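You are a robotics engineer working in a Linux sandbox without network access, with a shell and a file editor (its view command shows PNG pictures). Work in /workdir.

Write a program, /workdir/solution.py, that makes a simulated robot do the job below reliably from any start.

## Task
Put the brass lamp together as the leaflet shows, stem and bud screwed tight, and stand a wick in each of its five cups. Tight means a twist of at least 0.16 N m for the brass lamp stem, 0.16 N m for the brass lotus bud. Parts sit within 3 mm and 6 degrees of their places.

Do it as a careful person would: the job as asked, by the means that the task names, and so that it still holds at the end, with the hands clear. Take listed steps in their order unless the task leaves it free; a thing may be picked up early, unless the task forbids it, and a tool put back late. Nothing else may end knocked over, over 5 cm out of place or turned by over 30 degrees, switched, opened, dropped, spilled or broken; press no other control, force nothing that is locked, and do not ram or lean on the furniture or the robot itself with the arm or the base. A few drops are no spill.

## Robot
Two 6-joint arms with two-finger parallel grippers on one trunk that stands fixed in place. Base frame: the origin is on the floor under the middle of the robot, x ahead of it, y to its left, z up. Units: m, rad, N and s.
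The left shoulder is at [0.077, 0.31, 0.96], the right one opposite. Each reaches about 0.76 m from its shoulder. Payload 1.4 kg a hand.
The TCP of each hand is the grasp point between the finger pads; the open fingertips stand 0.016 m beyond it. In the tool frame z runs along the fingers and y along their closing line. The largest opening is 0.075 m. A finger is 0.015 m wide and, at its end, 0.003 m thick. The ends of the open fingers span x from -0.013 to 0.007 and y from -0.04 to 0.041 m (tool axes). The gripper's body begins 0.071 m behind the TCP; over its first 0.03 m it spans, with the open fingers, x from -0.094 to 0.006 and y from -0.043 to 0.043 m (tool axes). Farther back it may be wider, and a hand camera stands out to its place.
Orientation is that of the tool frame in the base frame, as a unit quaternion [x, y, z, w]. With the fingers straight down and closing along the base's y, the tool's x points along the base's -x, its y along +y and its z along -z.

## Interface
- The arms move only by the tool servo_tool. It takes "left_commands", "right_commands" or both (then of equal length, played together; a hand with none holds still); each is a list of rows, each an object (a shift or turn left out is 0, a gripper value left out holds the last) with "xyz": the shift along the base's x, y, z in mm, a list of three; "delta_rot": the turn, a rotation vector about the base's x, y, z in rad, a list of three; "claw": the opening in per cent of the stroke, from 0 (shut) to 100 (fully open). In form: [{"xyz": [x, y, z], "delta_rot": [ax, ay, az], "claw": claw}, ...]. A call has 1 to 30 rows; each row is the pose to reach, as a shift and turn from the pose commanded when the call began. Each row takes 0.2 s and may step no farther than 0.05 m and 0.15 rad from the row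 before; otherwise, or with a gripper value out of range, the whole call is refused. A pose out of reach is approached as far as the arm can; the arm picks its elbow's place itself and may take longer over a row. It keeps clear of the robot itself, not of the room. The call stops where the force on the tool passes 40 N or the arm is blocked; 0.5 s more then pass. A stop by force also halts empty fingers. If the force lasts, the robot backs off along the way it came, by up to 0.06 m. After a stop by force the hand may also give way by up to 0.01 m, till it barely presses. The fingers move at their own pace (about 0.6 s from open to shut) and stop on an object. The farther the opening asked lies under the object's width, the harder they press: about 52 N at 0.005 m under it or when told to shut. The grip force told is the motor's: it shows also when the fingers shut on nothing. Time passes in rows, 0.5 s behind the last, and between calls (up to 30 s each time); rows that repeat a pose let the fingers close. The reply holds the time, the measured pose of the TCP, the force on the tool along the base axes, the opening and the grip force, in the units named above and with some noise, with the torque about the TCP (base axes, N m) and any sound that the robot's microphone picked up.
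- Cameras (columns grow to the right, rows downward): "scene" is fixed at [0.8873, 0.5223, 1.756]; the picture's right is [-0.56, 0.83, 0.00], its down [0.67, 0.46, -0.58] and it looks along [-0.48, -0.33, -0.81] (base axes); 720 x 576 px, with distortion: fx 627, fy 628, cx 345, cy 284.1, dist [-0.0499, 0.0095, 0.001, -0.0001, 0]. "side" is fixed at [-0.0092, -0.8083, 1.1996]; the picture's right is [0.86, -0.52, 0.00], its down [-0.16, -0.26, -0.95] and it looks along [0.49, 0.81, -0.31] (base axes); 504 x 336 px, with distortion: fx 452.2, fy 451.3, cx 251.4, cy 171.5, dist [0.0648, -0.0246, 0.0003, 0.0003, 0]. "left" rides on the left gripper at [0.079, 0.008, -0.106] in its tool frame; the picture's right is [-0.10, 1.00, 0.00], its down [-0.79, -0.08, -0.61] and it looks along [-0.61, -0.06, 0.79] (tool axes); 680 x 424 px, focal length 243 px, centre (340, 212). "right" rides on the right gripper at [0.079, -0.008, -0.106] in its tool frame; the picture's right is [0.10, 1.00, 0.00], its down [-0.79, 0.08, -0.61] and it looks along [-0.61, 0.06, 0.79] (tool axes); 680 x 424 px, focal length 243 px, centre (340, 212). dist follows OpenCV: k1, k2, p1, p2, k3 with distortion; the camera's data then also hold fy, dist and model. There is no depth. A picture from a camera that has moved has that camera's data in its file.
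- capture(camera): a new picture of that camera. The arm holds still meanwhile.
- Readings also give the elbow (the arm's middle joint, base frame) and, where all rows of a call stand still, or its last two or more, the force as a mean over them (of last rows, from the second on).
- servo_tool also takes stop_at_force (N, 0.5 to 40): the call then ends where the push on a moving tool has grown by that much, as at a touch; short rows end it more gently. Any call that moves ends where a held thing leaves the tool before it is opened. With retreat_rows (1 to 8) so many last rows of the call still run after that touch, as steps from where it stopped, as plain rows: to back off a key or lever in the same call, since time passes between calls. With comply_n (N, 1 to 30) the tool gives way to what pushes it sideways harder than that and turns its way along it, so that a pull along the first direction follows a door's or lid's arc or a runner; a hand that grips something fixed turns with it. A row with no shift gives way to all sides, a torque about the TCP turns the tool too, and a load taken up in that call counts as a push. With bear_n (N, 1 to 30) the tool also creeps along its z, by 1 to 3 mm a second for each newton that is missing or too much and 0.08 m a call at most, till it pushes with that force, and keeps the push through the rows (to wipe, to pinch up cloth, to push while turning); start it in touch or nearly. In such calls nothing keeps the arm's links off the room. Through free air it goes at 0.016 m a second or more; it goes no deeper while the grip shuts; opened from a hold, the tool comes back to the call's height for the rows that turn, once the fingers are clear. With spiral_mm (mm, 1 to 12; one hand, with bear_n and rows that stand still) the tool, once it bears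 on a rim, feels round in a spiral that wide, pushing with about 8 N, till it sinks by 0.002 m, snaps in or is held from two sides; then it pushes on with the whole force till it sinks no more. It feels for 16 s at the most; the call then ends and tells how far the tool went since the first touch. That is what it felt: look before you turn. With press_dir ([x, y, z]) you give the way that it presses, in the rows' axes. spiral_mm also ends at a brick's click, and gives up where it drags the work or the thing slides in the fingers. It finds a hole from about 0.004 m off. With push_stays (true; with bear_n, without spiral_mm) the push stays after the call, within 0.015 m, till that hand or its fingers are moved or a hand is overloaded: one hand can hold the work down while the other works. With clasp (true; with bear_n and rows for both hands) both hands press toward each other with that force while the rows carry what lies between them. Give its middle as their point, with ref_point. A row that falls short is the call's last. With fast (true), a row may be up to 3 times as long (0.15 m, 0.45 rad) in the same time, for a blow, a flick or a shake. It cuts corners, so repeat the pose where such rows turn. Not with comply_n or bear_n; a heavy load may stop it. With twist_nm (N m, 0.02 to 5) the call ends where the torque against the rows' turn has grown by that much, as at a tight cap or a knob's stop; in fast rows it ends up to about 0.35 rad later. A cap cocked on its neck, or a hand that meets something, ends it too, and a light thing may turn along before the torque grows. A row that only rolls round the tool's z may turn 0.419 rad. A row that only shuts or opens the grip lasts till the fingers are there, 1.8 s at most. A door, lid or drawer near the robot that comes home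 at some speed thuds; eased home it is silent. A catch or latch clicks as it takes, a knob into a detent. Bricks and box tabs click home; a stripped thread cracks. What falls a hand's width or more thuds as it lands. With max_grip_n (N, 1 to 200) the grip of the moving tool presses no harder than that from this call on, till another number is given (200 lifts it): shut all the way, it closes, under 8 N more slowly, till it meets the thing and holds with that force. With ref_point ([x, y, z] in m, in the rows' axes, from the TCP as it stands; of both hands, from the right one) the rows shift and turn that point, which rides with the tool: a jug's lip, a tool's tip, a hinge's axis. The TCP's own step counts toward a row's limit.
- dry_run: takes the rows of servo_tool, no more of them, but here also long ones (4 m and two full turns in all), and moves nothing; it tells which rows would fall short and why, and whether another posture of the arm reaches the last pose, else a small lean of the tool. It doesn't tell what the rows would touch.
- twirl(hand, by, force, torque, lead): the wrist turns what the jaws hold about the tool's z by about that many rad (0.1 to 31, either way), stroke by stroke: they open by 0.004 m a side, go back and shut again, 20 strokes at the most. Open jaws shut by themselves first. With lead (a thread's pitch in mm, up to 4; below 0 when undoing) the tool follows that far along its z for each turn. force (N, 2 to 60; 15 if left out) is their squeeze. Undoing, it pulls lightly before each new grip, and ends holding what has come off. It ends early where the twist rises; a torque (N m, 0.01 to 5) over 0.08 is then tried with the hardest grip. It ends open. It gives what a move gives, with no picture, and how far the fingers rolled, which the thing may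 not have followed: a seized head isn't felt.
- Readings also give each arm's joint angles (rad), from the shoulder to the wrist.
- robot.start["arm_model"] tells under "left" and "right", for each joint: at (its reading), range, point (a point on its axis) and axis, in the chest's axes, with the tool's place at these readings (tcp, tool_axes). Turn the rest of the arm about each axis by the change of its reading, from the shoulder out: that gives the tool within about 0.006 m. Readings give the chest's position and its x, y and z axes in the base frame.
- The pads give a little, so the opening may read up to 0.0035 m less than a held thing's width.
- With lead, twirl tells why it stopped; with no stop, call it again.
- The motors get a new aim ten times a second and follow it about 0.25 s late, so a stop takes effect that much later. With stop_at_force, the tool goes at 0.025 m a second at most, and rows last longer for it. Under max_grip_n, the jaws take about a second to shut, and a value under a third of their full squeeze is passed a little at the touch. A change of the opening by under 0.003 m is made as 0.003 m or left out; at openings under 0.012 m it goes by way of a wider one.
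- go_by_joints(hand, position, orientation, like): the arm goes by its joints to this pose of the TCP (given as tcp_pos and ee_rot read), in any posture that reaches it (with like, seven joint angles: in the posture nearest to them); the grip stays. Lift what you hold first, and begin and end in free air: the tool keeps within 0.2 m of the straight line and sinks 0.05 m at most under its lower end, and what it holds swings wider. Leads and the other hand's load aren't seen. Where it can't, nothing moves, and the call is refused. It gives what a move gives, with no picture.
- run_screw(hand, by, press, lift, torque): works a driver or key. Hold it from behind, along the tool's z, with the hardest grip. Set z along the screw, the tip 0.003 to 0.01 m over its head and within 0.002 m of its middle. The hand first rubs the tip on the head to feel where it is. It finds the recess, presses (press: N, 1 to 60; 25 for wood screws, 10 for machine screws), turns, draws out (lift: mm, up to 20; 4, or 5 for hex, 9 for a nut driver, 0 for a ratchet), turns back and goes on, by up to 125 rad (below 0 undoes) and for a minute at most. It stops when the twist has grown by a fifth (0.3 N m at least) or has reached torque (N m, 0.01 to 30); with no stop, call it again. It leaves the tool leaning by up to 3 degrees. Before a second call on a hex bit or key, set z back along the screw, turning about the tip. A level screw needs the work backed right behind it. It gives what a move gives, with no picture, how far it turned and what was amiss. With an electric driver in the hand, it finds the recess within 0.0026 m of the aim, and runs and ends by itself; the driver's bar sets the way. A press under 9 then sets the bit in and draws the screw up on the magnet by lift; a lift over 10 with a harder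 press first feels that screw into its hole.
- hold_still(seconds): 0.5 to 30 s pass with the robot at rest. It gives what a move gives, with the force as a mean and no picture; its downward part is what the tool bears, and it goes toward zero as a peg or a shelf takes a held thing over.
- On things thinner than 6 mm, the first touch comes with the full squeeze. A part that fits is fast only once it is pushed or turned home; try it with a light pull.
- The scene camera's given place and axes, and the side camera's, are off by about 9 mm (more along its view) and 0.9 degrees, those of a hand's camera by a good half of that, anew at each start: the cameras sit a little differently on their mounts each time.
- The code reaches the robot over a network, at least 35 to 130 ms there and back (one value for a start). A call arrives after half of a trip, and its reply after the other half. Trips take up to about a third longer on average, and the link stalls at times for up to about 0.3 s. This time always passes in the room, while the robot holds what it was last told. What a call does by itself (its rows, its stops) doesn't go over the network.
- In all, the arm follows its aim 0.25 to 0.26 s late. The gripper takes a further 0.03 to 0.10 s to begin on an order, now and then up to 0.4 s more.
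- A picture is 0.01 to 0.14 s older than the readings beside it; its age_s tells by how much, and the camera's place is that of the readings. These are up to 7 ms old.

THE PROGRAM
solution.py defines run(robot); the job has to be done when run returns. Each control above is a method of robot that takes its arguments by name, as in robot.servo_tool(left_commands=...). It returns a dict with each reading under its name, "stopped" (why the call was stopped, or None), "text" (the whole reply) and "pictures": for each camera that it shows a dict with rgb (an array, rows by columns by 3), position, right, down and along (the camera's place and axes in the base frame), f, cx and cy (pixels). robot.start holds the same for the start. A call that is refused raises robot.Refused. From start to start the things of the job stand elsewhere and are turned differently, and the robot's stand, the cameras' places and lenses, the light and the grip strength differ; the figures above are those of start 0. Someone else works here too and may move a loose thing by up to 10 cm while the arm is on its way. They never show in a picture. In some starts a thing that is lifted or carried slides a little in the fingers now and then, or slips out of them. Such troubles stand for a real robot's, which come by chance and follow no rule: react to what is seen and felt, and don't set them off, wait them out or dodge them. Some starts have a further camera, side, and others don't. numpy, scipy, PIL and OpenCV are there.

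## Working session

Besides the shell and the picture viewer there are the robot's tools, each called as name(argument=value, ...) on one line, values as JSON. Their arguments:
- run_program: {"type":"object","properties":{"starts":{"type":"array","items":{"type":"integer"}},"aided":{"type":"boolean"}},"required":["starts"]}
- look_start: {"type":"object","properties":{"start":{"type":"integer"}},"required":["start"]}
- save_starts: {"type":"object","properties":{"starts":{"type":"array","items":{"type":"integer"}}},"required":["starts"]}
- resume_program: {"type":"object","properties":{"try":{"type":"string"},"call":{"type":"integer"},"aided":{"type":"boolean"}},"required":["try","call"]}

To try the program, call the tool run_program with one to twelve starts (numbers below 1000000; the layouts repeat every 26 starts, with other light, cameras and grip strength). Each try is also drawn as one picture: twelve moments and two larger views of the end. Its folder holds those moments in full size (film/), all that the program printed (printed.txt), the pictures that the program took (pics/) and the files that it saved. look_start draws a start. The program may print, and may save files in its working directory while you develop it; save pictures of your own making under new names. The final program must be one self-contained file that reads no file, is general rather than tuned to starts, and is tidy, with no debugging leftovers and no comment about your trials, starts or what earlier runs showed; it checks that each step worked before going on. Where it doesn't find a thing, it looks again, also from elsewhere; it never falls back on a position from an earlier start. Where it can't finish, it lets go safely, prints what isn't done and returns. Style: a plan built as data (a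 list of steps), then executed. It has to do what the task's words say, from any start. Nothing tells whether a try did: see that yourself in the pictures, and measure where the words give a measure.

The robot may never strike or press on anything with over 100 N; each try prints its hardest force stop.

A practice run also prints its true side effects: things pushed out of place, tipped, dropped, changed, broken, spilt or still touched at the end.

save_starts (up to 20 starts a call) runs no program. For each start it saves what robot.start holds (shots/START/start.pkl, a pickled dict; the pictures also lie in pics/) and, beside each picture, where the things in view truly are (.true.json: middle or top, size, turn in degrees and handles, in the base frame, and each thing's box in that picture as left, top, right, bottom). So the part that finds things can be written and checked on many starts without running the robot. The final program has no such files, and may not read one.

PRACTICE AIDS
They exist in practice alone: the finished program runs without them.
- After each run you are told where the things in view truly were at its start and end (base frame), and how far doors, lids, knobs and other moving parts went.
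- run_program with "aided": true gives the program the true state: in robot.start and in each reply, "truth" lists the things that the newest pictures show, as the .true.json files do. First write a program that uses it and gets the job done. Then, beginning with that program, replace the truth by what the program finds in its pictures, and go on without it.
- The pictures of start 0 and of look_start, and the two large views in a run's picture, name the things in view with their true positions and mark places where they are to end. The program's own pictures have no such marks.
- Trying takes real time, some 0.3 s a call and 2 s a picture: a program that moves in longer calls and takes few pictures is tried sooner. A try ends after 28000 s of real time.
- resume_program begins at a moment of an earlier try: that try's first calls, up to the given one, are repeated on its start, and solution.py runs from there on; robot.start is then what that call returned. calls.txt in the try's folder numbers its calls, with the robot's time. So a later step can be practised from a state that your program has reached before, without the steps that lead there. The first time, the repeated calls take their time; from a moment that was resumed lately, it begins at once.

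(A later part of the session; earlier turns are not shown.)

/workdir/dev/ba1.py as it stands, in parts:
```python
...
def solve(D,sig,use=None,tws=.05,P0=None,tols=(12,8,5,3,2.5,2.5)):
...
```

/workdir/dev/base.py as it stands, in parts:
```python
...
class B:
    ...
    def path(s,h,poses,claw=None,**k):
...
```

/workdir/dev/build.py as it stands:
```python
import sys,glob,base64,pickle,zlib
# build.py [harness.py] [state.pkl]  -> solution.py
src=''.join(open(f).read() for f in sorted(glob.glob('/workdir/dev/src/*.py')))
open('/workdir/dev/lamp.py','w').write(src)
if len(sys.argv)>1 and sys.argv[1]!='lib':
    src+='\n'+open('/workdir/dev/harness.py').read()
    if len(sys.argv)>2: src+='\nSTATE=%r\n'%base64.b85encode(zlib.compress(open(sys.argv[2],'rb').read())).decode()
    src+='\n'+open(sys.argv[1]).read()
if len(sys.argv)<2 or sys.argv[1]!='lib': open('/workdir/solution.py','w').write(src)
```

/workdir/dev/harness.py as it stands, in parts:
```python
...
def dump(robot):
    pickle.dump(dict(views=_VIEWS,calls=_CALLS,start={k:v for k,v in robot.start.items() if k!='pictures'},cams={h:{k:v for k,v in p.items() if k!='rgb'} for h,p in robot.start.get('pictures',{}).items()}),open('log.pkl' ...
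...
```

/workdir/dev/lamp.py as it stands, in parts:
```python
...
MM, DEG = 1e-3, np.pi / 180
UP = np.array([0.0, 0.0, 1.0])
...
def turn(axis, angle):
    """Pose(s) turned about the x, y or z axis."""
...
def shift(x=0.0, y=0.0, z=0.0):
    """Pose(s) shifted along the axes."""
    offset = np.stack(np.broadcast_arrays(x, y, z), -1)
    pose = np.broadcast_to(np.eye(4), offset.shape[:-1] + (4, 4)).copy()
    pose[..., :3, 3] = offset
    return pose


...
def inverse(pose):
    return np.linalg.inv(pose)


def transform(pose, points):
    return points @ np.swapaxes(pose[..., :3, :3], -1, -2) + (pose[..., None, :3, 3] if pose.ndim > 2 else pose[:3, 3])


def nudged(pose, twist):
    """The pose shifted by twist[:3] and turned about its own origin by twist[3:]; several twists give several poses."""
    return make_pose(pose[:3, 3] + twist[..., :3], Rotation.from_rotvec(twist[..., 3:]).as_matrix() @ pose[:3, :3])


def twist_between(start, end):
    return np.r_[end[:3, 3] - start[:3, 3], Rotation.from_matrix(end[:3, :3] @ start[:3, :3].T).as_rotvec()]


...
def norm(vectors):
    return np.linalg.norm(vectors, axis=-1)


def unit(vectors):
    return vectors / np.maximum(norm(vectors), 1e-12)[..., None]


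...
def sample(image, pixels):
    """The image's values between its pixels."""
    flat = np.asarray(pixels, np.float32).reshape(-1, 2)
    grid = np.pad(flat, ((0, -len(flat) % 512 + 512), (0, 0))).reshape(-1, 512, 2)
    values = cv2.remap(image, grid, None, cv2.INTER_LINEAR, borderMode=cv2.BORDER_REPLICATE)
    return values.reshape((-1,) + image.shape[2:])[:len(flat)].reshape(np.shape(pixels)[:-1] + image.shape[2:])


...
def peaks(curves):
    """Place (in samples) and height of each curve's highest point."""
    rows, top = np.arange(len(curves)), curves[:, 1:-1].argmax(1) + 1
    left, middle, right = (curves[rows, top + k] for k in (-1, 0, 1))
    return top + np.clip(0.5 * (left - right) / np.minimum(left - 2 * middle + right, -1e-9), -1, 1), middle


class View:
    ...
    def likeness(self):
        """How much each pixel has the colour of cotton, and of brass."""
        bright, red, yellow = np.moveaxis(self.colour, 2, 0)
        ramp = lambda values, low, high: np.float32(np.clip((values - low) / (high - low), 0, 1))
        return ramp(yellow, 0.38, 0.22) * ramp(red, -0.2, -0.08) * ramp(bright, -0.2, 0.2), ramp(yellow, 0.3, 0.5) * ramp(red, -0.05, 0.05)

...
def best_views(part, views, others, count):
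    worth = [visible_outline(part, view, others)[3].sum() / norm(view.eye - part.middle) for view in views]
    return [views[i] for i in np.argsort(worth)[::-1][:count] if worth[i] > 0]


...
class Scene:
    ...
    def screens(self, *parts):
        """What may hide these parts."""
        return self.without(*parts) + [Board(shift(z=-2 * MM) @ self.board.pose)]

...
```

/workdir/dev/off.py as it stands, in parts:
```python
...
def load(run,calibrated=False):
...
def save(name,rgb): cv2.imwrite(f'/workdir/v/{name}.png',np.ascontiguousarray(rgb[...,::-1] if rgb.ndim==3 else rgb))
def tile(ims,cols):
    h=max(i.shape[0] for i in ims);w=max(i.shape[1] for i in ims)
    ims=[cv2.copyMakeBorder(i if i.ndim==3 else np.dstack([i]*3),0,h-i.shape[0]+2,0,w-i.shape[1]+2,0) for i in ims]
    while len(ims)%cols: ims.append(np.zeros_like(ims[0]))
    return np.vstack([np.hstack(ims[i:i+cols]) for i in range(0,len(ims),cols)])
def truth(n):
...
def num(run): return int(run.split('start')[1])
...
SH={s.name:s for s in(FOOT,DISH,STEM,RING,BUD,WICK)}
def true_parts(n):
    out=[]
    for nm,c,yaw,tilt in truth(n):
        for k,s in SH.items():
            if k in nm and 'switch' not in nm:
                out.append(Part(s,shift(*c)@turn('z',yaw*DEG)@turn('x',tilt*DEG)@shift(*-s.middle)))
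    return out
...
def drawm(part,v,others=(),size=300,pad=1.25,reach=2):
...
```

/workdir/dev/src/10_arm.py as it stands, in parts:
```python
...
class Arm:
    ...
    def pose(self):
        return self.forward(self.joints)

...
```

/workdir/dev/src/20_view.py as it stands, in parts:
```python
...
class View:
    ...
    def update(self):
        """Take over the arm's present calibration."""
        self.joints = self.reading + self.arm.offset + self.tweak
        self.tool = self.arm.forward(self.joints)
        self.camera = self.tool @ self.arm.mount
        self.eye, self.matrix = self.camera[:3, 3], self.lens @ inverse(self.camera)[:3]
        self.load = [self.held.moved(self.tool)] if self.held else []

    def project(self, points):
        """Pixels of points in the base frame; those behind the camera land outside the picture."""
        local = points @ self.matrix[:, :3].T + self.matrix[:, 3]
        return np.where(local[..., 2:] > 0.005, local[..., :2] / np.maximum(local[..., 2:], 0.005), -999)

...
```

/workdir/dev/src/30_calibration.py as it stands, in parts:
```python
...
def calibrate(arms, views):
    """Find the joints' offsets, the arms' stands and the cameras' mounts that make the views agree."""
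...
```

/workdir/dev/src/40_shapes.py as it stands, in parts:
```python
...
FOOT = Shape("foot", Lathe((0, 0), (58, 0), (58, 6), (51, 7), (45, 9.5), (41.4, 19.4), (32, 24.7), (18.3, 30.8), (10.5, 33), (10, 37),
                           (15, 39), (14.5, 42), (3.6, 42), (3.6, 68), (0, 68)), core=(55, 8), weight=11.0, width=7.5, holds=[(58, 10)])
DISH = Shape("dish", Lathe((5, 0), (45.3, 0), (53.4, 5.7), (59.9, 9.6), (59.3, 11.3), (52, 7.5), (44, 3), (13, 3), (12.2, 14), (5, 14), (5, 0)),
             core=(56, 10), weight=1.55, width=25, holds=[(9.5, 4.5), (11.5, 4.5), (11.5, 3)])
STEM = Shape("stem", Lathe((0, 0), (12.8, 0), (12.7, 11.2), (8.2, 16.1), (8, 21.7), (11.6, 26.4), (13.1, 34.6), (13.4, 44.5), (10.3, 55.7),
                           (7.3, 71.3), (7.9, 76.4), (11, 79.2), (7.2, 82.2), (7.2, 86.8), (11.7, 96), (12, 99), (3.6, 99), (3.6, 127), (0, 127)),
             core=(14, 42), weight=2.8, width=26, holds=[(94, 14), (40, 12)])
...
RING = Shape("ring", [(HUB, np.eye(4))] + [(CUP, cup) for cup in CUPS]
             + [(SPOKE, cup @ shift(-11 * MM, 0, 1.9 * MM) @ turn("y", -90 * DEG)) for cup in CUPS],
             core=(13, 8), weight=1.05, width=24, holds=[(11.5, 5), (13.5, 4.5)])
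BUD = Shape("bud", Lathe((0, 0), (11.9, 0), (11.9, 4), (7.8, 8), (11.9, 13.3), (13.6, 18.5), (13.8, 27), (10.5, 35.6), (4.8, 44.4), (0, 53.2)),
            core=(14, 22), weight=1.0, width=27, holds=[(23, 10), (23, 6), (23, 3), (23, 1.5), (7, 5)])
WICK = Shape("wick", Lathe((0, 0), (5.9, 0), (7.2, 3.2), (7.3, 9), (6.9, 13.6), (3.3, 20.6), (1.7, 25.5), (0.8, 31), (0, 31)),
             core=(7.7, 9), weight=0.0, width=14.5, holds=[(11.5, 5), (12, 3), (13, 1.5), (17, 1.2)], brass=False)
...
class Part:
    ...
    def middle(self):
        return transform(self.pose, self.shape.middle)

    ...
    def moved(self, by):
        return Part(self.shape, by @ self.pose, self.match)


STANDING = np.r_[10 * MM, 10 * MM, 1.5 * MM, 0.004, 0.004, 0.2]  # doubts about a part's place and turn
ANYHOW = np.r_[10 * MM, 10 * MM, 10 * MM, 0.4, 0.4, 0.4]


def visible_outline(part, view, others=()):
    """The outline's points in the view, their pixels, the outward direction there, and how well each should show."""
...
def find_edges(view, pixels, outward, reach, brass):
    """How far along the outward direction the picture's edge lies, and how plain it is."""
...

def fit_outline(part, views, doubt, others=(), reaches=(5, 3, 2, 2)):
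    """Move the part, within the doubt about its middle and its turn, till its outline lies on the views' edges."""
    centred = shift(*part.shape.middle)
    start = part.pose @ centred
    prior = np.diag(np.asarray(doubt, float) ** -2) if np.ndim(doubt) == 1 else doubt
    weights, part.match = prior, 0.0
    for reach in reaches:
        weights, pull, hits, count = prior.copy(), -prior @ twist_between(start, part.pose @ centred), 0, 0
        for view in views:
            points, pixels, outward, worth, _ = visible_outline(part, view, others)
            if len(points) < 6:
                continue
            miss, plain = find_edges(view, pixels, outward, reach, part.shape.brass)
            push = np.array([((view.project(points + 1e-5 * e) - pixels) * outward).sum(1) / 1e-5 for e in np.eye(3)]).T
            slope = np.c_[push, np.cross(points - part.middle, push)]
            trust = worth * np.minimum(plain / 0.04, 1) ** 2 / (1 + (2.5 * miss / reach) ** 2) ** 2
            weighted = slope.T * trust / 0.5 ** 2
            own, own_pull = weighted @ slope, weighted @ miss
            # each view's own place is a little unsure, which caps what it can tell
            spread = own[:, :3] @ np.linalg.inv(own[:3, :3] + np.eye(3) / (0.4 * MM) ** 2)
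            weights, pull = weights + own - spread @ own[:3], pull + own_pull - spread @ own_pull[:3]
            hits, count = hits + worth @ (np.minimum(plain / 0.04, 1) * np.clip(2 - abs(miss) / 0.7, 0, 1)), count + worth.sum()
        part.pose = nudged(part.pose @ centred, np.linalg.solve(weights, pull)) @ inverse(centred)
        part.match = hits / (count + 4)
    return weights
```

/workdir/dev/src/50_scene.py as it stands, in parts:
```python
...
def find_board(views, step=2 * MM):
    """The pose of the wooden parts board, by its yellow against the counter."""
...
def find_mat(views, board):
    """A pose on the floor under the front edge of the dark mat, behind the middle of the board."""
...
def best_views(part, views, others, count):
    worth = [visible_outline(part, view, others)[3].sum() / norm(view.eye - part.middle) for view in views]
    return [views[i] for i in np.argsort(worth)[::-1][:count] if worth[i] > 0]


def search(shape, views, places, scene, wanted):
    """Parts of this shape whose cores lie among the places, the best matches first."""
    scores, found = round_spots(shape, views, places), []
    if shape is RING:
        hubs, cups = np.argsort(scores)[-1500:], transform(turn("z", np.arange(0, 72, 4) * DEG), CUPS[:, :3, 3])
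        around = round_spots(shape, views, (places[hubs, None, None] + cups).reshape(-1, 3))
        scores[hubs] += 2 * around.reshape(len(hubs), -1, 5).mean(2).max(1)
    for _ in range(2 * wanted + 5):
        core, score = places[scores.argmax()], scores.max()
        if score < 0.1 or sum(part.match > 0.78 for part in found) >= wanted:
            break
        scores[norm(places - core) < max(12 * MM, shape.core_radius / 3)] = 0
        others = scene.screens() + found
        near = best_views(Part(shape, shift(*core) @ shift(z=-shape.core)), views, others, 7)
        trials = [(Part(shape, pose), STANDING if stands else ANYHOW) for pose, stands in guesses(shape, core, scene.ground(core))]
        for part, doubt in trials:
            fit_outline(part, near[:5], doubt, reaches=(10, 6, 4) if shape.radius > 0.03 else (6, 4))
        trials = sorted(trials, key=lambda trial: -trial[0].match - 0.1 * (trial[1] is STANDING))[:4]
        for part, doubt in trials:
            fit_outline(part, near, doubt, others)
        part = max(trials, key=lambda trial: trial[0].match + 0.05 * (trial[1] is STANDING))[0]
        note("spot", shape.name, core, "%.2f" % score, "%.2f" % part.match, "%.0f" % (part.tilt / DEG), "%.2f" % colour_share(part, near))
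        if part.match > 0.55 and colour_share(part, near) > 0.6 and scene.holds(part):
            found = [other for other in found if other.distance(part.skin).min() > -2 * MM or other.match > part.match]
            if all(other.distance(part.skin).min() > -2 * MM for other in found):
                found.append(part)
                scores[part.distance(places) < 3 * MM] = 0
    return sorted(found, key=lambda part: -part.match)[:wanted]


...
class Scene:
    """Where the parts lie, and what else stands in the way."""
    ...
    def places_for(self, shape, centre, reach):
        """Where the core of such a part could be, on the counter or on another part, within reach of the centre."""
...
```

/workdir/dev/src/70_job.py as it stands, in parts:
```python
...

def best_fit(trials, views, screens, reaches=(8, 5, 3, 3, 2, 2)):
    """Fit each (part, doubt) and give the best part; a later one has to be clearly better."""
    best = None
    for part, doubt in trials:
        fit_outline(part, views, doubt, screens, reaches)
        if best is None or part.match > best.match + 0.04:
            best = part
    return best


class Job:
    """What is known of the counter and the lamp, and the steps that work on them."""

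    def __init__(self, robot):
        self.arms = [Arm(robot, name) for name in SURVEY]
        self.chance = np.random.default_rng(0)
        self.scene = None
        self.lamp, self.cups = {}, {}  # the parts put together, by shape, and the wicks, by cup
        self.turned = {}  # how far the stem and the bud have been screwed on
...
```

```bash
cd /workdir/dev && python - <<'EOF'
def sub(f,a,b,n=1):
    s=open('src/'+f).read();assert s.count(a)>=1,(f,a);open('src/'+f,'w').write(s.replace(a,b) if n==0 else s.replace(a,b,n))
s=open('src/40_shapes.py').read()
a=s.index('def fit_outline(')
s=s[:a]+'''def fit_outline(part, views, doubt, others=(), reaches=(5, 3, 2, 2)):
    """Move the part, within the doubt about its middle and its turn, till its outline lies on the views' edges.

    Each view may see the part shifted a little, the more so the less it is like the last one.
    """
    centred = shift(*part.shape.middle)
    start, prior, slips = part.pose @ centred, np.diag(doubt ** -2), np.zeros((len(views), 3))
    for reach in reaches:
        weights, pull, hits, count, fits = prior, -prior @ twist_between(start, part.pose @ centred), 0, 0, []
        for view, slip in zip(views, slips):
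            points, pixels, outward, worth, _ = visible_outline(part.moved(shift(*slip)), view, others)
            if len(points) < 6:
                continue
            miss, plain = find_edges(view, pixels, outward, reach, part.shape.brass)
            push = np.array([((view.project(points + 1e-5 * e) - pixels) * outward).sum(1) / 1e-5 for e in np.eye(3)]).T
            slope = np.c_[push, np.cross(points - slip - part.middle, push)]
            weighted = slope.T * worth * np.minimum(plain / 0.04, 1) ** 2 / (1 + (2.5 * miss / reach) ** 2) ** 2 / 0.5 ** 2
            own, own_pull, leeway = weighted @ slope, weighted @ (miss + push @ slip), view.leeway(views[-1])
            give = np.linalg.inv(own[:3, :3] + np.eye(3) / leeway ** 2)
            weights, pull = weights + own - own[:, :3] @ give @ own[:3], pull + own_pull - own[:, :3] @ give @ own_pull[:3]
            fits.append((slip, give @ own_pull[:3], give @ own[:3], 2 * leeway))
            hits, count = hits + worth @ (np.minimum(plain / 0.04, 1) * np.clip(2 - abs(miss) / 0.7, 0, 1)), count + worth.sum()
        step = np.linalg.solve(weights, pull)
        for slip, wanted, follows, most in fits:
            slip[:] = unit(wanted - follows @ step) * min(norm(wanted - follows @ step), most)
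        part.pose, part.match = nudged(part.pose @ centred, step) @ inverse(centred), hits / (count + 4)
'''
open('src/40_shapes.py','w').write(s)
sub('20_view.py','''    def project(self, points):''','''    def leeway(self, other):
        """How unsure this view's place is if the other's is taken as right; those of the calibration agree well."""
        apart = norm(self.joints - other.joints) if self.arm is other.arm else 1.0
        return 0.3 * MM + (0 if self.tweak.any() else 1.2 * MM * min(apart / 0.6, 1))

    def project(self, points):''')
sub('50_scene.py','''    worth = [visible_outline(part, view, others)[3].sum() / norm(view.eye - part.middle) for view in views]
    return [views[i] for i in np.argsort(worth)[::-1][:count] if worth[i] > 0]''','''    """The views that show most of the part, the best one last."""
    worth = [visible_outline(part, view, others)[3].sum() / norm(view.eye - part.middle) for view in views]
    return [views[i] for i in np.argsort(worth)[-count:] if worth[i] > 0]''')
sub('50_scene.py','near[:5]','near[-5:]')
EOF
python build.py lib
cat > cal3.py <<'EOF'
# calibrate the survey of batch runs afresh, detect, compare with the truth
from off import *
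def one(run):
    L,arms,V=load(run);V=V[:17];log=[];lamp.note=lambda *w:log.append(' '.join(map(str,w)));t=time.time()
    f=f'/workdir/dev/cal3_{run}.pkl'
    if os.path.exists(f):
        c=pickle.load(open(f,'rb'))
        for h,a in arms.items(): a.offset,a.mount,a.stand=c[0][h]
        for v,w in zip(V,c[1]): v.tweak=w;v.update()
    else:
        calibrate(list(arms.values()),V);pickle.dump(({h:(a.offset,a.mount,a.stand) for h,a in arms.items()},[v.tweak for v in V]),open(f,'wb'))
    tc=time.time()-t;t=time.time()
    B=find_board(V);S=Scene(B,find_mat(V,B));ts=[tc,time.time()-t]
    for sh,n in((FOOT,1),(DISH,1),(RING,1),(STEM,1),(BUD,1),(WICK,5)):
        t=time.time();S.parts+=search(sh,V,S.places_for(sh,B[:3,3]+(0,.04,0),np.array([.18,.36])),S,n);ts.append(time.time()-t)
    T=true_parts(num(run));pairs=[(p,min([q for q in T if q.shape is p.shape],key=lambda q:norm(q.middle-p.middle))) for p in S.parts]
    use=[(p,q) for p,q in pairs if p.shape is not RING and norm(p.middle-q.middle)<.04]
    A=np.array([p.middle for p,q in use]);Bq=np.array([q.middle for p,q in use]);a,b=A[:,0]+1j*A[:,1],Bq[:,0]+1j*Bq[:,1];r=((b-b.mean())*(a-a.mean()).conj()).sum();r/=abs(r)
    f=lambda m:(m[0]+1j*m[1]-a.mean())*r+b.mean()
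    o='%s t%s yaw %.1f shift %s n=%d\n   '%(run,np.round(ts),np.angle(r)/DEG,((A-Bq).mean(0)*1e3).round(0),len(S.parts))
    for p,q in pairs:
        e=f(p.middle)-(q.middle[0]+1j*q.middle[1]);o+=' %s%.2f(%.0f,%.0f,%.0f;%.0f)'%(p.shape.name[0],p.match,e.real*1e3,e.imag*1e3,(p.middle-q.middle)[2]*1e3,p.tilt/DEG)
    pickle.dump([(p.shape.name,p.pose,p.match) for p in S.parts]+[('board',B,0),('mat',S.mat,0)],open(f'det3_{run}.pkl','wb'))
    return o,log
if __name__=='__main__':
    from multiprocessing import Pool
    runs=sys.argv[1:] or ['019_start%d'%s for s in(0,1,2,3,4,6,7,9,12,20)]+['007_start%d'%s for s in(5,8,14,17,25)]
    for o,log in Pool(2).imap(one,runs):
        print(o,flush=True)
        if len(runs)<3: print('\n'.join(log))
EOF
export OMP_NUM_THREADS=1 OPENBLAS_NUM_THREADS=1; time python cal3.py
```

```text
019_start0 t[7. 1. 1. 0. 5. 5. 1. 5.] yaw 0.2 shift [ 3. -2.  1.] n=10
    f0.94(1,1,-0;0) d0.84(1,0,-0;0) r0.91(5,0,-0;0) s0.95(0,0,1;0) b0.88(0,-1,-1;90) w0.92(-1,-0,1;0) w0.90(-1,0,1;0) w0.87(-0,-0,2;0) w0.85(-0,-0,0;0) w0.82(-0,0,0;0)
019_start1 t[7. 1. 1. 0. 5. 6. 3. 7.] yaw 0.4 shift [-3. -4.  0.] n=10
    f0.90(1,1,1;1) d0.96(0,-0,0;0) r0.89(4,0,1;0) s0.89(0,-0,1;0) b0.95(0,0,-0;91) w0.93(-1,-0,1;0) w0.92(-0,0,1;91) w0.87(-0,-0,1;0) w0.85(-1,-0,-1;0) w0.76(-0,-1,-1;0)
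019_start2 t[7. 1. 1. 0. 5. 8. 3. 7.] yaw -0.1 shift [-3.  5.  0.] n=9
    f0.93(0,-1,0;0) d0.93(0,-2,0;1) r0.87(4,-2,-0;1) b0.93(-1,-2,-0;97) w0.91(-1,-2,2;0) w0.91(-1,-2,1;0) w0.86(0,-2,-0;0) w0.83(-0,-2,-0;0) w0.74(2,12,2;100)
019_start3 t[9. 2. 1. 0. 5. 6. 4. 4.] yaw -0.2 shift [3. 1. 1.] n=10
    f0.91(2,1,0;1) d0.97(0,-1,0;1) r0.94(4,-1,0;0) s0.94(-0,-1,1;0) b0.63(-1,6,6;104) w0.94(-1,-1,1;0) w0.92(0,-1,1;0) w0.90(-1,-1,1;88) w0.90(-0,-1,1;0) w0.88(0,-1,-0;0)
019_start4 t[7. 2. 1. 0. 5. 4. 4. 4.] yaw 0.5 shift [-5.  2.  1.] n=10
    f0.91(-2,3,0;1) d0.96(-1,2,0;0) r0.87(5,1,0;0) s0.93(1,3,1;0) b0.63(3,-13,3;99) w0.92(-1,1,1;0) w0.90(-0,0,1;0) w0.85(-2,1,1;89) w0.85(1,1,-0;0) w0.82(1,1,2;84)
019_start6 t[8. 1. 1. 0. 5. 7. 3. 4.] yaw 0.4 shift [-11.  -3.   1.] n=10
    f0.94(1,1,0;1) d0.96(-0,0,0;0) r0.94(3,-1,1;1) s0.95(-0,0,0;0) b0.97(0,-0,-1;91) w0.92(-1,-0,1;0) w0.91(-1,-0,1;0) w0.90(-1,-0,1;0) w0.88(2,0,1;90) w0.84(1,-1,1;84)
019_start7 t[8. 1. 1. 0. 5. 6. 1. 8.] yaw -0.2 shift [6. 4. 0.] n=10
    f0.89(0,1,-1;0) d0.96(0,-0,-0;1) r0.94(3,-0,0;0) s0.95(0,-0,1;0) b0.92(0,-0,-1;93) w0.94(0,0,2;58) w0.93(-1,-0,2;0) w0.91(1,0,1;77) w0.84(-0,-0,0;0) w0.76(-1,-0,0;0)
019_start9 t[7. 2. 1. 0. 5. 4. 3. 4.] yaw 0.5 shift [-6. -6.  1.] n=10
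    f0.92(0,1,1;0) d0.94(0,0,1;0) r0.94(5,-0,1;0) s0.96(1,-0,1;0) b0.97(-0,1,-1;96) w0.90(-0,-0,1;0) w0.88(0,-0,1;0) w0.87(-1,-0,1;97) w0.86(0,-1,1;38) w0.85(-0,-1,0;0)
019_start12 t[7. 2. 1. 0. 5. 3. 4. 6.] yaw 0.3 shift [5. 1. 1.] n=10
    f0.93(1,1,1;0) d0.93(0,-0,0;0) r0.92(-4,0,0;0) s0.93(0,-0,1;0) b0.57(169,172,0;96) w0.94(0,-0,1;0) w0.93(-0,0,2;0) w0.93(-0,-0,1;0) w0.88(-1,0,1;99) w0.82(-0,-0,-0;0)
019_start20 t[6. 2. 1. 0. 5. 7. 1. 7.] yaw -0.3 shift [7. 3. 0.] n=9
    f0.92(1,1,0;0) d0.97(-0,0,0;0) r0.95(5,-0,0;0) b0.94(0,-0,0;88) w0.93(0,-0,0;91) w0.88(-1,-0,1;0) w0.88(-0,-1,1;0) w0.87(-1,-0,2;0) w0.73(1,-0,-1;0)
007_start5 t[7. 1. 1. 0. 5. 7. 4. 4.] yaw -0.2 shift [7. 4. 1.] n=10
    f0.93(0,2,1;1) d0.94(1,-0,0;1) r0.92(5,0,0;0) s0.94(0,-1,1;0) b0.94(-1,-0,-0;87) w0.94(-1,-0,1;0) w0.93(-1,0,2;0) w0.91(-0,-1,1;0) w0.86(-0,-0,1;0) w0.80(2,-0,1;13)
007_start8 t[7. 1. 1. 0. 5. 7. 2. 4.] yaw -0.0 shift [-5.  1.  1.] n=9
    f0.91(1,1,1;0) d0.97(-0,-0,0;0) r0.95(5,-0,0;0) b0.95(0,-0,0;89) w0.93(-0,-0,1;0) w0.90(-0,-0,1;0) w0.90(-0,0,1;30) w0.89(-0,-0,1;0) w0.83(0,-1,1;97)
007_start14 t[7. 1. 1. 0. 5. 6. 2. 6.] yaw 0.2 shift [-4.  1.  1.] n=10
    f0.94(1,1,0;0) d0.90(0,-0,0;0) r0.93(5,1,0;0) s0.95(0,0,1;0) b0.96(-0,-1,-0;89) w0.95(0,0,1;94) w0.95(0,0,1;94) w0.92(-1,-0,1;0) w0.91(-0,-0,1;0) w0.89(-1,0,1;0)
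007_start17 t[8. 1. 1. 0. 5. 6. 4. 4.] yaw -0.2 shift [0. 4. 1.] n=10
    f0.94(1,1,0;0) d0.95(0,0,0;0) r0.92(4,-0,0;0) s0.96(0,-0,1;0) b0.96(-0,0,-1;96) w0.94(-1,-1,1;0) w0.92(0,-0,1;95) w0.91(0,0,1;0) w0.91(0,-0,1;65) w0.90(-1,-1,1;94)
007_start25 t[7. 1. 1. 0. 5. 6. 2. 8.] yaw -0.3 shift [13.  1.  1.] n=10
    f0.92(1,1,1;0) d0.97(-0,-0,0;0) r0.92(4,0,1;0) s0.92(-0,0,1;0) b0.96(0,-0,-0;90) w0.91(0,-0,1;0) w0.87(-0,-0,1;0) w0.85(0,-1,1;0) w0.84(0,-0,1;94) w0.73(-1,-0,1;93)
real	4m0.419s
user	7m23.764s
sys	0m3.756s
```

```bash
cd /workdir/dev && python - <<'EOF'
def sub(f,a,b,n=1):
    s=open('src/'+f).read();assert s.count(a)>=1,(f,a);open('src/'+f,'w').write(s.replace(a,b) if n==0 else s.replace(a,b,n))
sub('40_shapes.py','''        return Part(self.shape, by @ self.pose, self.match)
''','''        return Part(self.shape, by @ self.pose, self.match)

    def other_ways(self):
        """Poses that look much like this one: a lying part may lie end for end."""
        heading = np.arctan2(self.pose[1, 2], self.pose[0, 2])
        cores = [shift(*transform(self.pose, (self.shape.core + along) * UP)) for along in (-3 * MM, 3 * MM)]
        return [core @ turn("z", heading) @ turn("y", -95 * DEG) @ shift(z=-self.shape.core) for core in cores if self.tilt > 60 * DEG]
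''')
sub('50_scene.py','''def search(shape''','''def best_fit(trials, views, screens, reaches=(8, 5, 3, 3, 2, 2)):
    """Fit each (part, doubt) and give the best part; a later one has to be clearly better."""
    best = None
    for part, doubt in trials:
        fit_outline(part, views, doubt, screens, reaches)
        if best is None or part.match > best.match + 0.04:
            best = part
    return best


def right_way_round(part, views, screens):
    return part if part.match > 0.85 else best_fit([(Part(part.shape, pose), ANYHOW) for pose in (part.pose, *part.other_ways())], views, screens)


def search(shape''')
sub('50_scene.py','''        part = max(trials, key=lambda trial: trial[0].match + 0.05 * (trial[1] is STANDING))[0]
''','''        part = max(trials, key=lambda trial: trial[0].match + 0.05 * (trial[1] is STANDING))[0]
        part = right_way_round(part, near, others)
''')
s=open('src/70_job.py').read();a=s.index('def best_fit(');b=s.index('class Job:');open('src/70_job.py','w').write(s[:a]+s[b:])
s=open('src/50_scene.py').read()
a=s.index('def right_way_round');b=s.index('def search(')
s=s[:a]+'''def right_way_round(part, views, screens):
    """A lying part looks much the same end for end; gives the one that fits better."""
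    if part.tilt < 60 * DEG or part.match > 0.85:
        return part
    shape, heading = part.shape, np.arctan2(part.pose[1, 2], part.pose[0, 2])
    cores = transform(part.pose, np.outer(shape.core + np.array([-3, 3]) * MM, UP))
    poses = shift(*cores.T) @ turn("z", heading) @ turn("y", -92 * DEG) @ shift(z=-shape.core)
    return best_fit([(Part(shape, pose), ANYHOW) for pose in (part.pose, *poses)], views, screens)


'''+s[b:];open('src/50_scene.py','w').write(s)
s=open('src/40_shapes.py').read();a=s.index('\n    def other_ways');b=s.index('\n\nSTANDING =');open('src/40_shapes.py','w').write(s[:a]+s[b:])
EOF
python build.py lib; export OMP_NUM_THREADS=1 OPENBLAS_NUM_THREADS=1;  python cal3.py 019_start2 019_start3 019_start4;  python cal3.py 019_start12 | grep -v "wick\|adjust"; grep -A12 "== 12" ../layouts.txt | cut -c1-120
```

```text
019_start2 t[0. 2. 1. 0. 5. 8. 3. 5.] yaw -0.1 shift [-3.  4.  0.] n=9
    f0.93(0,1,0;0) d0.93(0,-0,0;1) r0.87(4,-0,-0;1) b0.93(-1,0,-0;97) w0.91(-0,0,2;0) w0.91(-0,-0,1;0) w0.88(0,-0,1;94) w0.86(0,0,-0;0) w0.83(-0,-1,-0;0)
019_start3 t[0. 2. 1. 0. 6. 7. 5. 4.] yaw -0.1 shift [3. 0. 1.] n=10
    f0.91(2,1,0;1) d0.97(0,-1,0;1) r0.94(4,-1,0;0) s0.94(-0,-1,1;0) b0.67(-1,4,5;108) w0.94(-1,-0,1;0) w0.92(0,-0,1;0) w0.90(-1,-1,1;88) w0.90(-0,-1,1;0) w0.88(1,-1,-0;0)
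019_start4 t[0. 2. 1. 0. 5. 5. 4. 5.] yaw 0.0 shift [-5.  3.  1.] n=10
    f0.91(1,2,0;1) d0.96(-0,-0,0;0) r0.87(5,-1,0;0) s0.93(0,0,1;0) b0.87(0,0,1;85) w0.92(-0,-1,1;0) w0.90(-1,-1,1;0) w0.89(0,-0,1;89) w0.85(-1,0,1;89) w0.85(-0,0,-0;0)
019_start12 t[0. 2. 1. 0. 6. 4. 4. 7.] yaw 0.3 shift [5. 1. 1.] n=10
    f0.93(1,1,1;0) d0.93(0,-0,0;0) r0.92(-4,0,0;0) s0.93(0,-0,1;0) b0.97(0,-1,0;90) w0.94(0,-0,1;0) w0.93(-0,0,2;0) w0.93(-0,-0,1;0) w0.88(-1,0,1;99) w0.82(-0,-0,-0;0)
spot foot [ 0.576 -0.045  0.775] 0.29 0.81 0 0.70
spot foot [0.534 0.134 0.754] 0.27 0.93 0 0.82
spot dish [ 0.58  -0.044  0.775] 0.28 0.93 0 0.83
spot ring [ 0.481 -0.271  0.771] 1.05 0.92 0 0.90
spot stem [ 0.448 -0.236  0.774] 0.34 0.24 1 0.32
spot stem [ 0.578 -0.259  0.771] 0.32 0.93 0 0.90
spot bud [ 0.448 -0.236  0.774] 0.34 0.44 24 0.52
spot bud [ 0.503 -0.229  0.774] 0.32 0.71 30 0.56
spot bud [ 0.526 -0.279  0.774] 0.29 0.79 30 0.64
spot bud [ 0.486 -0.316  0.774] 0.27 0.58 26 0.58
spot bud [ 0.441 -0.291  0.774] 0.26 0.51 24 0.57
spot bud [ 0.391 -0.251  0.779] 0.24 0.97 90 0.84
== 12 [1.4092, 0.8274, 1.667] True
   brass drip dish        (0.582, -0.044, 0.771) [0.12, 0.12, 0.014] 90.0 0 [0.764, 0.778]
   brass lamp foot        (0.533, 0.133, 0.784) [0.116, 0.116, 0.068] 172.0 0 [0.75, 0.818]
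   brass lamp stem        (0.575, -0.26, 0.827) [0.027, 0.027, 0.127] -90.0 0 [0.764, 0.891]
   brass lotus bud        (0.386, -0.253, 0.777) [0.027, 0.027, 0.053] 75.0 90 [0.761, 0.793]
   cotton wick            (0.361, -0.122, 0.756) [0.015, 0.015, 0.031] 74.0 99 [0.744, 0.768]
   cotton wick            (0.377, -0.013, 0.766) [0.015, 0.015, 0.031] 11.0 0 [0.75, 0.781]
   cotton wick            (0.475, -0.097, 0.779) [0.015, 0.015, 0.031] 89.0 0 [0.764, 0.795]
   cotton wick            (0.61, -0.212, 0.779) [0.015, 0.015, 0.031] -3.0 0 [0.764, 0.795]
   cotton wick            (0.615, -0.265, 0.779) [0.015, 0.015, 0.031] -164.0 0 [0.764, 0.795]
   five-cup lamp ring     (0.48, -0.273, 0.772) [0.114, 0.111, 0.016] 80.0 0 [0.764, 0.78]
   lamp leaflet           (0.497, 0.454, 0.883) [0.42, 0.193, 0.265] -94.0 0 [0.75, 1.015]
   sponge                 (0.45, -0.64, 0.766) None None None None
```

```bash
cd /workdir/dev && cat >> off.py <<'EOF'
def load3(run):
    L,arms,V=load(run);c=pickle.load(open(f'/workdir/dev/cal3_{run}.pkl','rb'))
    for h,a in arms.items(): a.offset,a.mount,a.stand=c[0][h]
    for v,t in zip(V,c[1]): v.tweak=t
    for v,e in zip(V,L['views']):
        v.held=e.get('held') and Part(SH[e['held'][0]],e['held'][1]);v.update()
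    D=pickle.load(open(f'/workdir/dev/det3_{run}.pkl','rb'));S=Scene(D[-2][1],D[-1][1]);S.parts=[Part(SH[n],p,m) for n,p,m in D[:-2]]
    return L,arms,V,S
EOF
export OMP_NUM_THREADS=1 OPENBLAS_NUM_THREADS=1; python - <<'EOF'
from off import *
L,arms,V,S=load3('019_start3');b=[p for p in S.parts if p.shape is BUD][0]
vs=best_views(b,V[:17],S.screens(b),7)
T=[p for p in true_parts(3) if p.shape is BUD][0];print(T.middle,b.middle,b.pose[:3,2],[t for t in truth(3) if 'bud' in t[0]])
ims=[drawm(b,v,S.screens(b),size=200,pad=1.5) for v in vs[-5:]]
h=np.arctan2(b.pose[1,2],b.pose[0,2])
for flip in(0,np.pi):
  q=Part(BUD,shift(*(T.middle+(.003,0,0)))@turn('z',h+flip)@turn('y',90*DEG)@shift(*-BUD.middle));fit_outline(q,vs,ANYHOW,S.screens(b),(8,5,3,3,2,2));print(q.match,q.middle,q.tilt/DEG)
  ims+=[drawm(q,v,S.screens(b),size=200,pad=1.5) for v in vs[-5:]]
save('a',tile(ims,5))
EOF
```

```text
[ 0.576 -0.293  0.765] [ 0.579 -0.288  0.77 ] [ 0.233 -0.924 -0.303] [('brass lotus bud', array([ 0.576, -0.293,  0.765]), -53.0, 112.0)]
0.6299305645178693 [ 0.581 -0.295  0.764] 97.42593387560225
0.5389498744610836 [ 0.578 -0.291  0.769] 84.94140848841207
```

View /workdir/v/a.png

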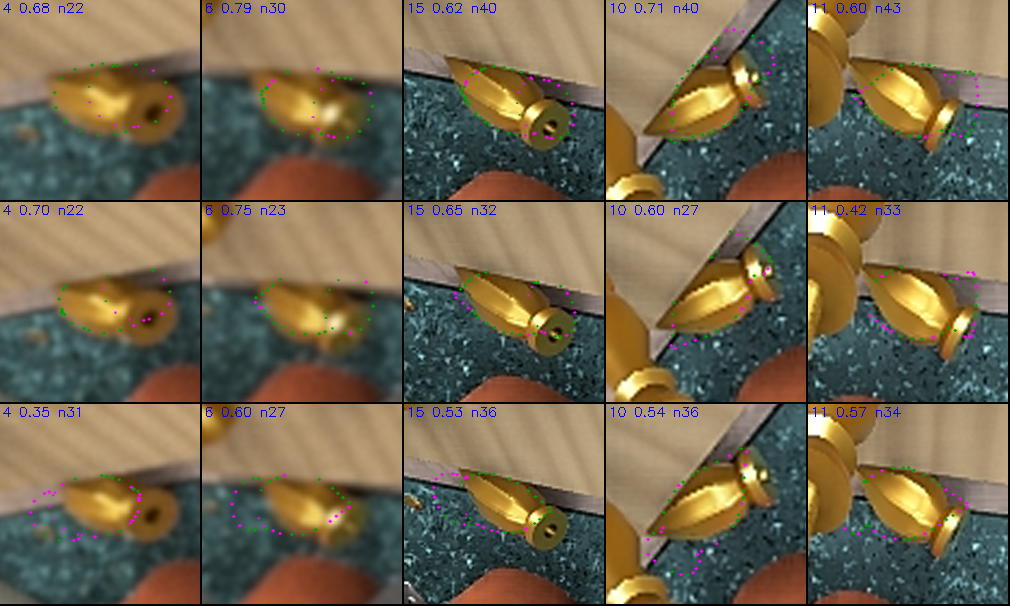

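```bash
cd /workdir/dev && export OMP_NUM_THREADS=1 OPENBLAS_NUM_THREADS=1; cat > basin.py <<'EOF'
from off import *
old=lamp.find_edges
def mk(w,lim,wb=.3):
    def f(view,pixels,outward,reach,brass):
        if reach<lim: return old(view,pixels,outward,reach,brass)
        steps=np.arange(-reach-1,reach+1.1,.5);px=pixels[:,None]+steps[:,None]*outward[:,None]
        across=sample(view.tones,px);change=(across[:,:-2]-across[:,2:])/(across[...,:1].mean(1,keepdims=True)+.3)
        st=np.hypot(.3*change[...,0],np.maximum(change[...,2]+.5*change[...,1],0)) if brass else norm(change*(1,2,2))
        lk=view.likeness[brass];d=outward[:,None]
        inn=sample(lk,px[:,1:-1]-2*d);out=sample(lk,px[:,1:-1]+2*d)
        if w==1: st=st*(.15+.85*np.clip(inn-out,0,1))
        if w==2: st=np.minimum(st,.06)*(.15+.85*np.clip(inn-out,0,1))+.1*st
        if w==3: st=st*(.1+.9*inn*(1-out))
        place,height=peaks(st*(1-.5*(steps[1:-1]/(reach+.5))**2))
        return steps[1]+place/2,height
    return f
VAR=dict(old=old,a=mk(1,4),b=mk(2,4),c=mk(3,4),a3=mk(1,3))
def one(run):
    L,arms,V,S=load3(run);V=V[:17];R={}
    for p in S.parts:
        if p.match<.8 or (p.shape is WICK and sum(k[0]=='wick' for k in R)>=2*len(VAR)): continue
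        vs=best_views(p,V,S.screens(p),3);rng=np.random.default_rng(0);T=rng.normal(size=(6,6))*np.r_[[3*MM]*3,[.2 if p.shape in(BUD,WICK) else .05]*3]
        for nm,f in VAR.items():
            lamp.find_edges=f;ok=0
            for t in T:
                c=shift(*p.shape.middle);q=Part(p.shape,nudged(p.pose@c,t)@inverse(c));fit_outline(q,vs,ANYHOW,S.screens(p),(8,5,3,3,2,2))
                ok+=norm(q.middle-p.middle)<2*MM and q.pose[:3,2]@p.pose[:3,2]>np.cos(.1)
            R[p.shape.name,nm,id(p)]=ok/len(T)
    return R
if __name__=='__main__':
    from multiprocessing import Pool
    R={}
    for k,r in enumerate(Pool(2).map(one,['019_start%d'%s for s in(0,1,2,4,6,7,9,12,20)]+['007_start%d'%s for s in(5,8,14)])):
        for (a,b,c),x in r.items(): R.setdefault((a,b),[]).append(x)
    for sh in SH: print(sh,' '.join('%s %.2f'%(nm,np.mean(R[sh,nm])) for nm in VAR))
EOF
time python basin.py
```

```text
foot old 0.99 a 1.00 b 1.00 c 1.00 a3 1.00
dish old 1.00 a 1.00 b 1.00 c 1.00 a3 1.00
stem old 0.76 a 0.83 b 0.83 c 0.83 a3 0.85
ring old 0.93 a 0.99 b 1.00 c 1.00 a3 0.97
bud old 0.79 a 0.83 b 0.86 c 0.86 a3 0.81
wick old 0.81 a 0.83 b 0.81 c 0.81 a3 0.83
real	1m24.335s
user	2m45.107s
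sys	0m1.284s
```

```bash
cd /workdir/dev && export OMP_NUM_THREADS=1 OPENBLAS_NUM_THREADS=1; python - <<'EOF'
s=open('basin.py').read()
s=s.replace("VAR=dict(old=old,a=mk(1,4),b=mk(2,4),c=mk(3,4),a3=mk(1,3))","VAR=dict(c=(mk(3,4),(8,5,3,3,2,2)),d=(mk(3,4),(8,8,5,4,3,2,2)),e=(mk(3,4),(12,8,5,3,2,2)),f=(mk(3,4),(12,9,7,5,4,3,2,2)),g=(old,(12,9,7,5,4,3,2,2)))")
s=s.replace("for nm,f in VAR.items()","for nm,(f,rs) in VAR.items()").replace("S.screens(p),(8,5,3,3,2,2))","S.screens(p),rs)").replace("if p.match<.8 or","if p.match<.8 or p.shape in(FOOT,DISH) or").replace("for sh in SH:","for sh in list(SH)[2:]:")
open('basin2.py','w').write(s)
EOF
time python basin2.py
```

```text
stem c 0.83 d 0.87 e 0.87 f 0.96 g 0.94
ring c 1.00 d 1.00 e 1.00 f 1.00 g 1.00
bud c 0.86 d 0.85 e 0.83 f 0.86 g 0.92
wick c 0.81 d 0.81 e 0.83 f 0.84 g 0.81
real	1m17.046s
user	2m26.120s
sys	0m0.855s
```

```bash
cd /workdir/dev && export OMP_NUM_THREADS=1 OPENBLAS_NUM_THREADS=1; python - <<'EOF'
s=open('src/50_scene.py').read()
a=s.index('def right_way_round');b=s.index('def search(')
s=s[:a]+'''def right_way_round(part, views, screens):
    """A lying part looks much the same turned a little or end for end; gives the one that fits best."""
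    if part.tilt < 45 * DEG or not 0.4 < part.match < 0.85:
        return part
    yaws, tilts = np.transpose([(0, 72), (0, 110), (15, 92), (-15, 92), (180, 85), (180, 105)]) * DEG
    core = shift(*transform(part.pose, part.shape.core * UP)) @ turn("z", np.arctan2(part.pose[1, 2], part.pose[0, 2]))
    poses = core @ turn("z", yaws) @ turn("y", tilts) @ shift(z=-part.shape.core)
    return best_fit([(Part(part.shape, pose), ANYHOW) for pose in (part.pose, *poses)], views, screens)


'''+s[b:]
s=s.replace("reaches=(8, 5, 3, 3, 2, 2)):","reaches=(11, 8, 6, 4, 3, 2, 2)):").replace("part = right_way_round(part, near, others)","part = right_way_round(part, near[-4:], others)")
open('src/50_scene.py','w').write(s)
EOF
python build.py lib; time python cal3.py
```

```text
019_start0 t[0. 2. 1. 0. 5. 5. 2. 7.] yaw 0.2 shift [ 3. -2.  1.] n=10
    f0.94(1,1,0;0) d0.84(1,0,-0;0) r0.91(5,0,-0;0) s0.95(0,0,1;0) b0.88(0,-1,-1;90) w0.92(-1,-0,1;0) w0.90(-1,0,1;0) w0.87(-0,-0,2;0) w0.85(-0,-0,0;0) w0.82(-0,0,0;0)
019_start1 t[ 0.  2.  1.  0.  5.  6.  4. 10.] yaw 0.4 shift [-3. -4.  0.] n=10
    f0.90(1,1,1;1) d0.96(0,-0,0;0) r0.89(4,-0,0;0) s0.89(0,-0,1;0) b0.95(0,0,-0;91) w0.93(-1,-0,1;0) w0.92(-0,0,1;91) w0.87(-0,-0,1;0) w0.85(-1,-0,-1;0) w0.76(-0,-1,-1;0)
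019_start2 t[0. 2. 1. 0. 5. 8. 3. 5.] yaw -0.1 shift [-3.  4.  0.] n=9
    f0.93(0,1,0;0) d0.93(0,-0,0;1) r0.87(4,-0,-0;1) b0.93(-1,0,-0;97) w0.91(-0,0,2;0) w0.91(-0,-0,1;0) w0.87(0,-0,1;96) w0.86(0,0,-0;0) w0.83(-0,-1,-0;0)
019_start3 t[0. 2. 1. 0. 5. 6. 5. 4.] yaw 0.1 shift [ 3. -0.  0.] n=10
    f0.91(1,2,0;1) d0.97(-0,-0,0;1) r0.94(4,0,0;0) s0.94(0,-0,1;0) b0.81(2,-1,-2;115) w0.94(-1,0,1;0) w0.92(-0,0,1;0) w0.90(-2,-0,1;88) w0.90(-1,-0,1;0) w0.88(0,0,-0;0)
019_start4 t[0. 2. 1. 0. 5. 4. 4. 5.] yaw 0.0 shift [-5.  4.  1.] n=10
    f0.91(1,2,0;1) d0.96(0,-0,0;0) r0.87(5,-1,0;0) s0.93(0,0,1;0) b0.86(0,0,1;85) w0.92(-0,-1,1;0) w0.90(-1,-1,1;0) w0.89(0,-0,1;88) w0.85(-1,0,2;83) w0.85(-0,0,-0;0)
019_start6 t[0. 2. 1. 0. 6. 9. 3. 5.] yaw 0.4 shift [-11.  -3.   1.] n=10
    f0.93(1,1,0;1) d0.96(-0,0,0;0) r0.94(3,-1,1;1) s0.95(-0,-0,0;0) b0.97(-0,-0,-1;91) w0.92(-1,-0,1;0) w0.91(-1,-0,1;0) w0.90(-1,-0,1;0) w0.88(1,0,1;90) w0.84(2,-0,-0;89)
019_start7 t[ 0.  2.  1.  0.  6.  7.  1. 11.] yaw -0.2 shift [6. 4. 0.] n=10
    f0.89(0,1,-1;0) d0.96(0,-0,-0;1) r0.94(3,-0,0;0) s0.95(0,-0,1;0) b0.92(0,-0,-1;93) w0.94(0,0,2;58) w0.93(-1,-0,2;0) w0.91(1,0,1;77) w0.84(-0,-0,0;0) w0.76(-1,-0,0;0)
019_start9 t[0. 2. 1. 0. 6. 5. 3. 5.] yaw 0.5 shift [-6. -6.  1.] n=10
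    f0.92(0,1,1;0) d0.94(0,0,1;0) r0.94(5,-0,1;0) s0.96(1,-0,1;0) b0.97(-0,1,-1;96) w0.90(-0,-0,1;0) w0.88(0,-0,1;0) w0.87(-1,-0,1;97) w0.86(0,-1,1;38) w0.85(-0,-1,0;0)
019_start12 t[0. 2. 1. 0. 5. 4. 5. 8.] yaw 0.3 shift [5. 1. 1.] n=10
    f0.93(1,1,1;0) d0.93(0,-0,0;0) r0.92(-4,0,0;0) s0.93(0,-0,1;0) b0.97(0,-1,0;89) w0.94(0,-0,1;0) w0.93(-0,0,2;0) w0.93(-0,-0,1;0) w0.88(-1,0,1;99) w0.82(-0,-0,-0;0)
019_start20 t[0. 2. 1. 0. 5. 8. 1. 9.] yaw -0.3 shift [7. 3. 0.] n=9
    f0.92(1,1,0;0) d0.97(-0,0,0;0) r0.95(5,-0,0;0) b0.94(0,0,0;88) w0.93(0,-0,0;91) w0.88(-1,-0,1;0) w0.88(-0,-1,1;0) w0.87(-1,-0,2;0) w0.73(1,-0,-1;0)
007_start5 t[0. 2. 1. 0. 5. 7. 4. 4.] yaw -0.2 shift [7. 4. 1.] n=10
    f0.93(0,2,1;1) d0.94(1,-0,0;1) r0.92(5,0,0;0) s0.93(0,-1,1;0) b0.94(-1,-0,-0;87) w0.94(-1,-0,1;0) w0.93(-1,0,2;0) w0.91(-0,-1,1;0) w0.86(-0,-0,1;0) w0.80(2,-0,1;13)
007_start8 t[0. 2. 1. 0. 5. 8. 2. 5.] yaw -0.0 shift [-5.  1.  1.] n=9
    f0.91(1,1,1;0) d0.97(-0,-0,0;0) r0.95(5,-0,0;0) b0.95(0,-0,0;89) w0.93(-0,-0,1;0) w0.90(-0,-0,1;0) w0.90(-0,0,1;30) w0.89(-0,-0,1;0) w0.81(0,-0,1;101)
007_start14 t[0. 2. 1. 0. 5. 6. 2. 9.] yaw 0.2 shift [-4.  1.  1.] n=10
    f0.94(1,1,0;0) d0.90(0,-0,0;0) r0.93(5,1,0;0) s0.95(0,0,1;0) b0.96(-0,-1,-0;89) w0.95(0,0,1;94) w0.95(0,0,1;94) w0.92(-1,-0,1;0) w0.91(-0,-0,1;0) w0.89(-1,0,1;0)
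007_start17 t[0. 2. 1. 0. 6. 8. 4. 4.] yaw -0.2 shift [0. 4. 1.] n=10
    f0.94(1,1,0;0) d0.95(0,0,0;0) r0.92(4,-0,0;0) s0.96(0,-0,1;0) b0.96(-0,0,-1;96) w0.94(-1,-1,1;0) w0.92(0,-0,1;95) w0.91(0,0,1;0) w0.91(0,-0,1;65) w0.90(-1,-1,1;94)
007_start25 t[ 0.  2.  1.  0.  5.  6.  2. 12.] yaw -0.3 shift [13.  1.  1.] n=10
    f0.92(1,1,1;0) d0.97(-0,-0,0;0) r0.92(4,0,1;0) s0.92(-0,0,1;0) b0.96(0,-0,-0;90) w0.91(0,-0,1;0) w0.87(-0,-0,1;0) w0.85(0,-1,1;0) w0.82(-0,-0,1;91) w0.72(-1,-0,1;94)
real	3m21.942s
user	6m14.096s
sys	0m2.845s
```

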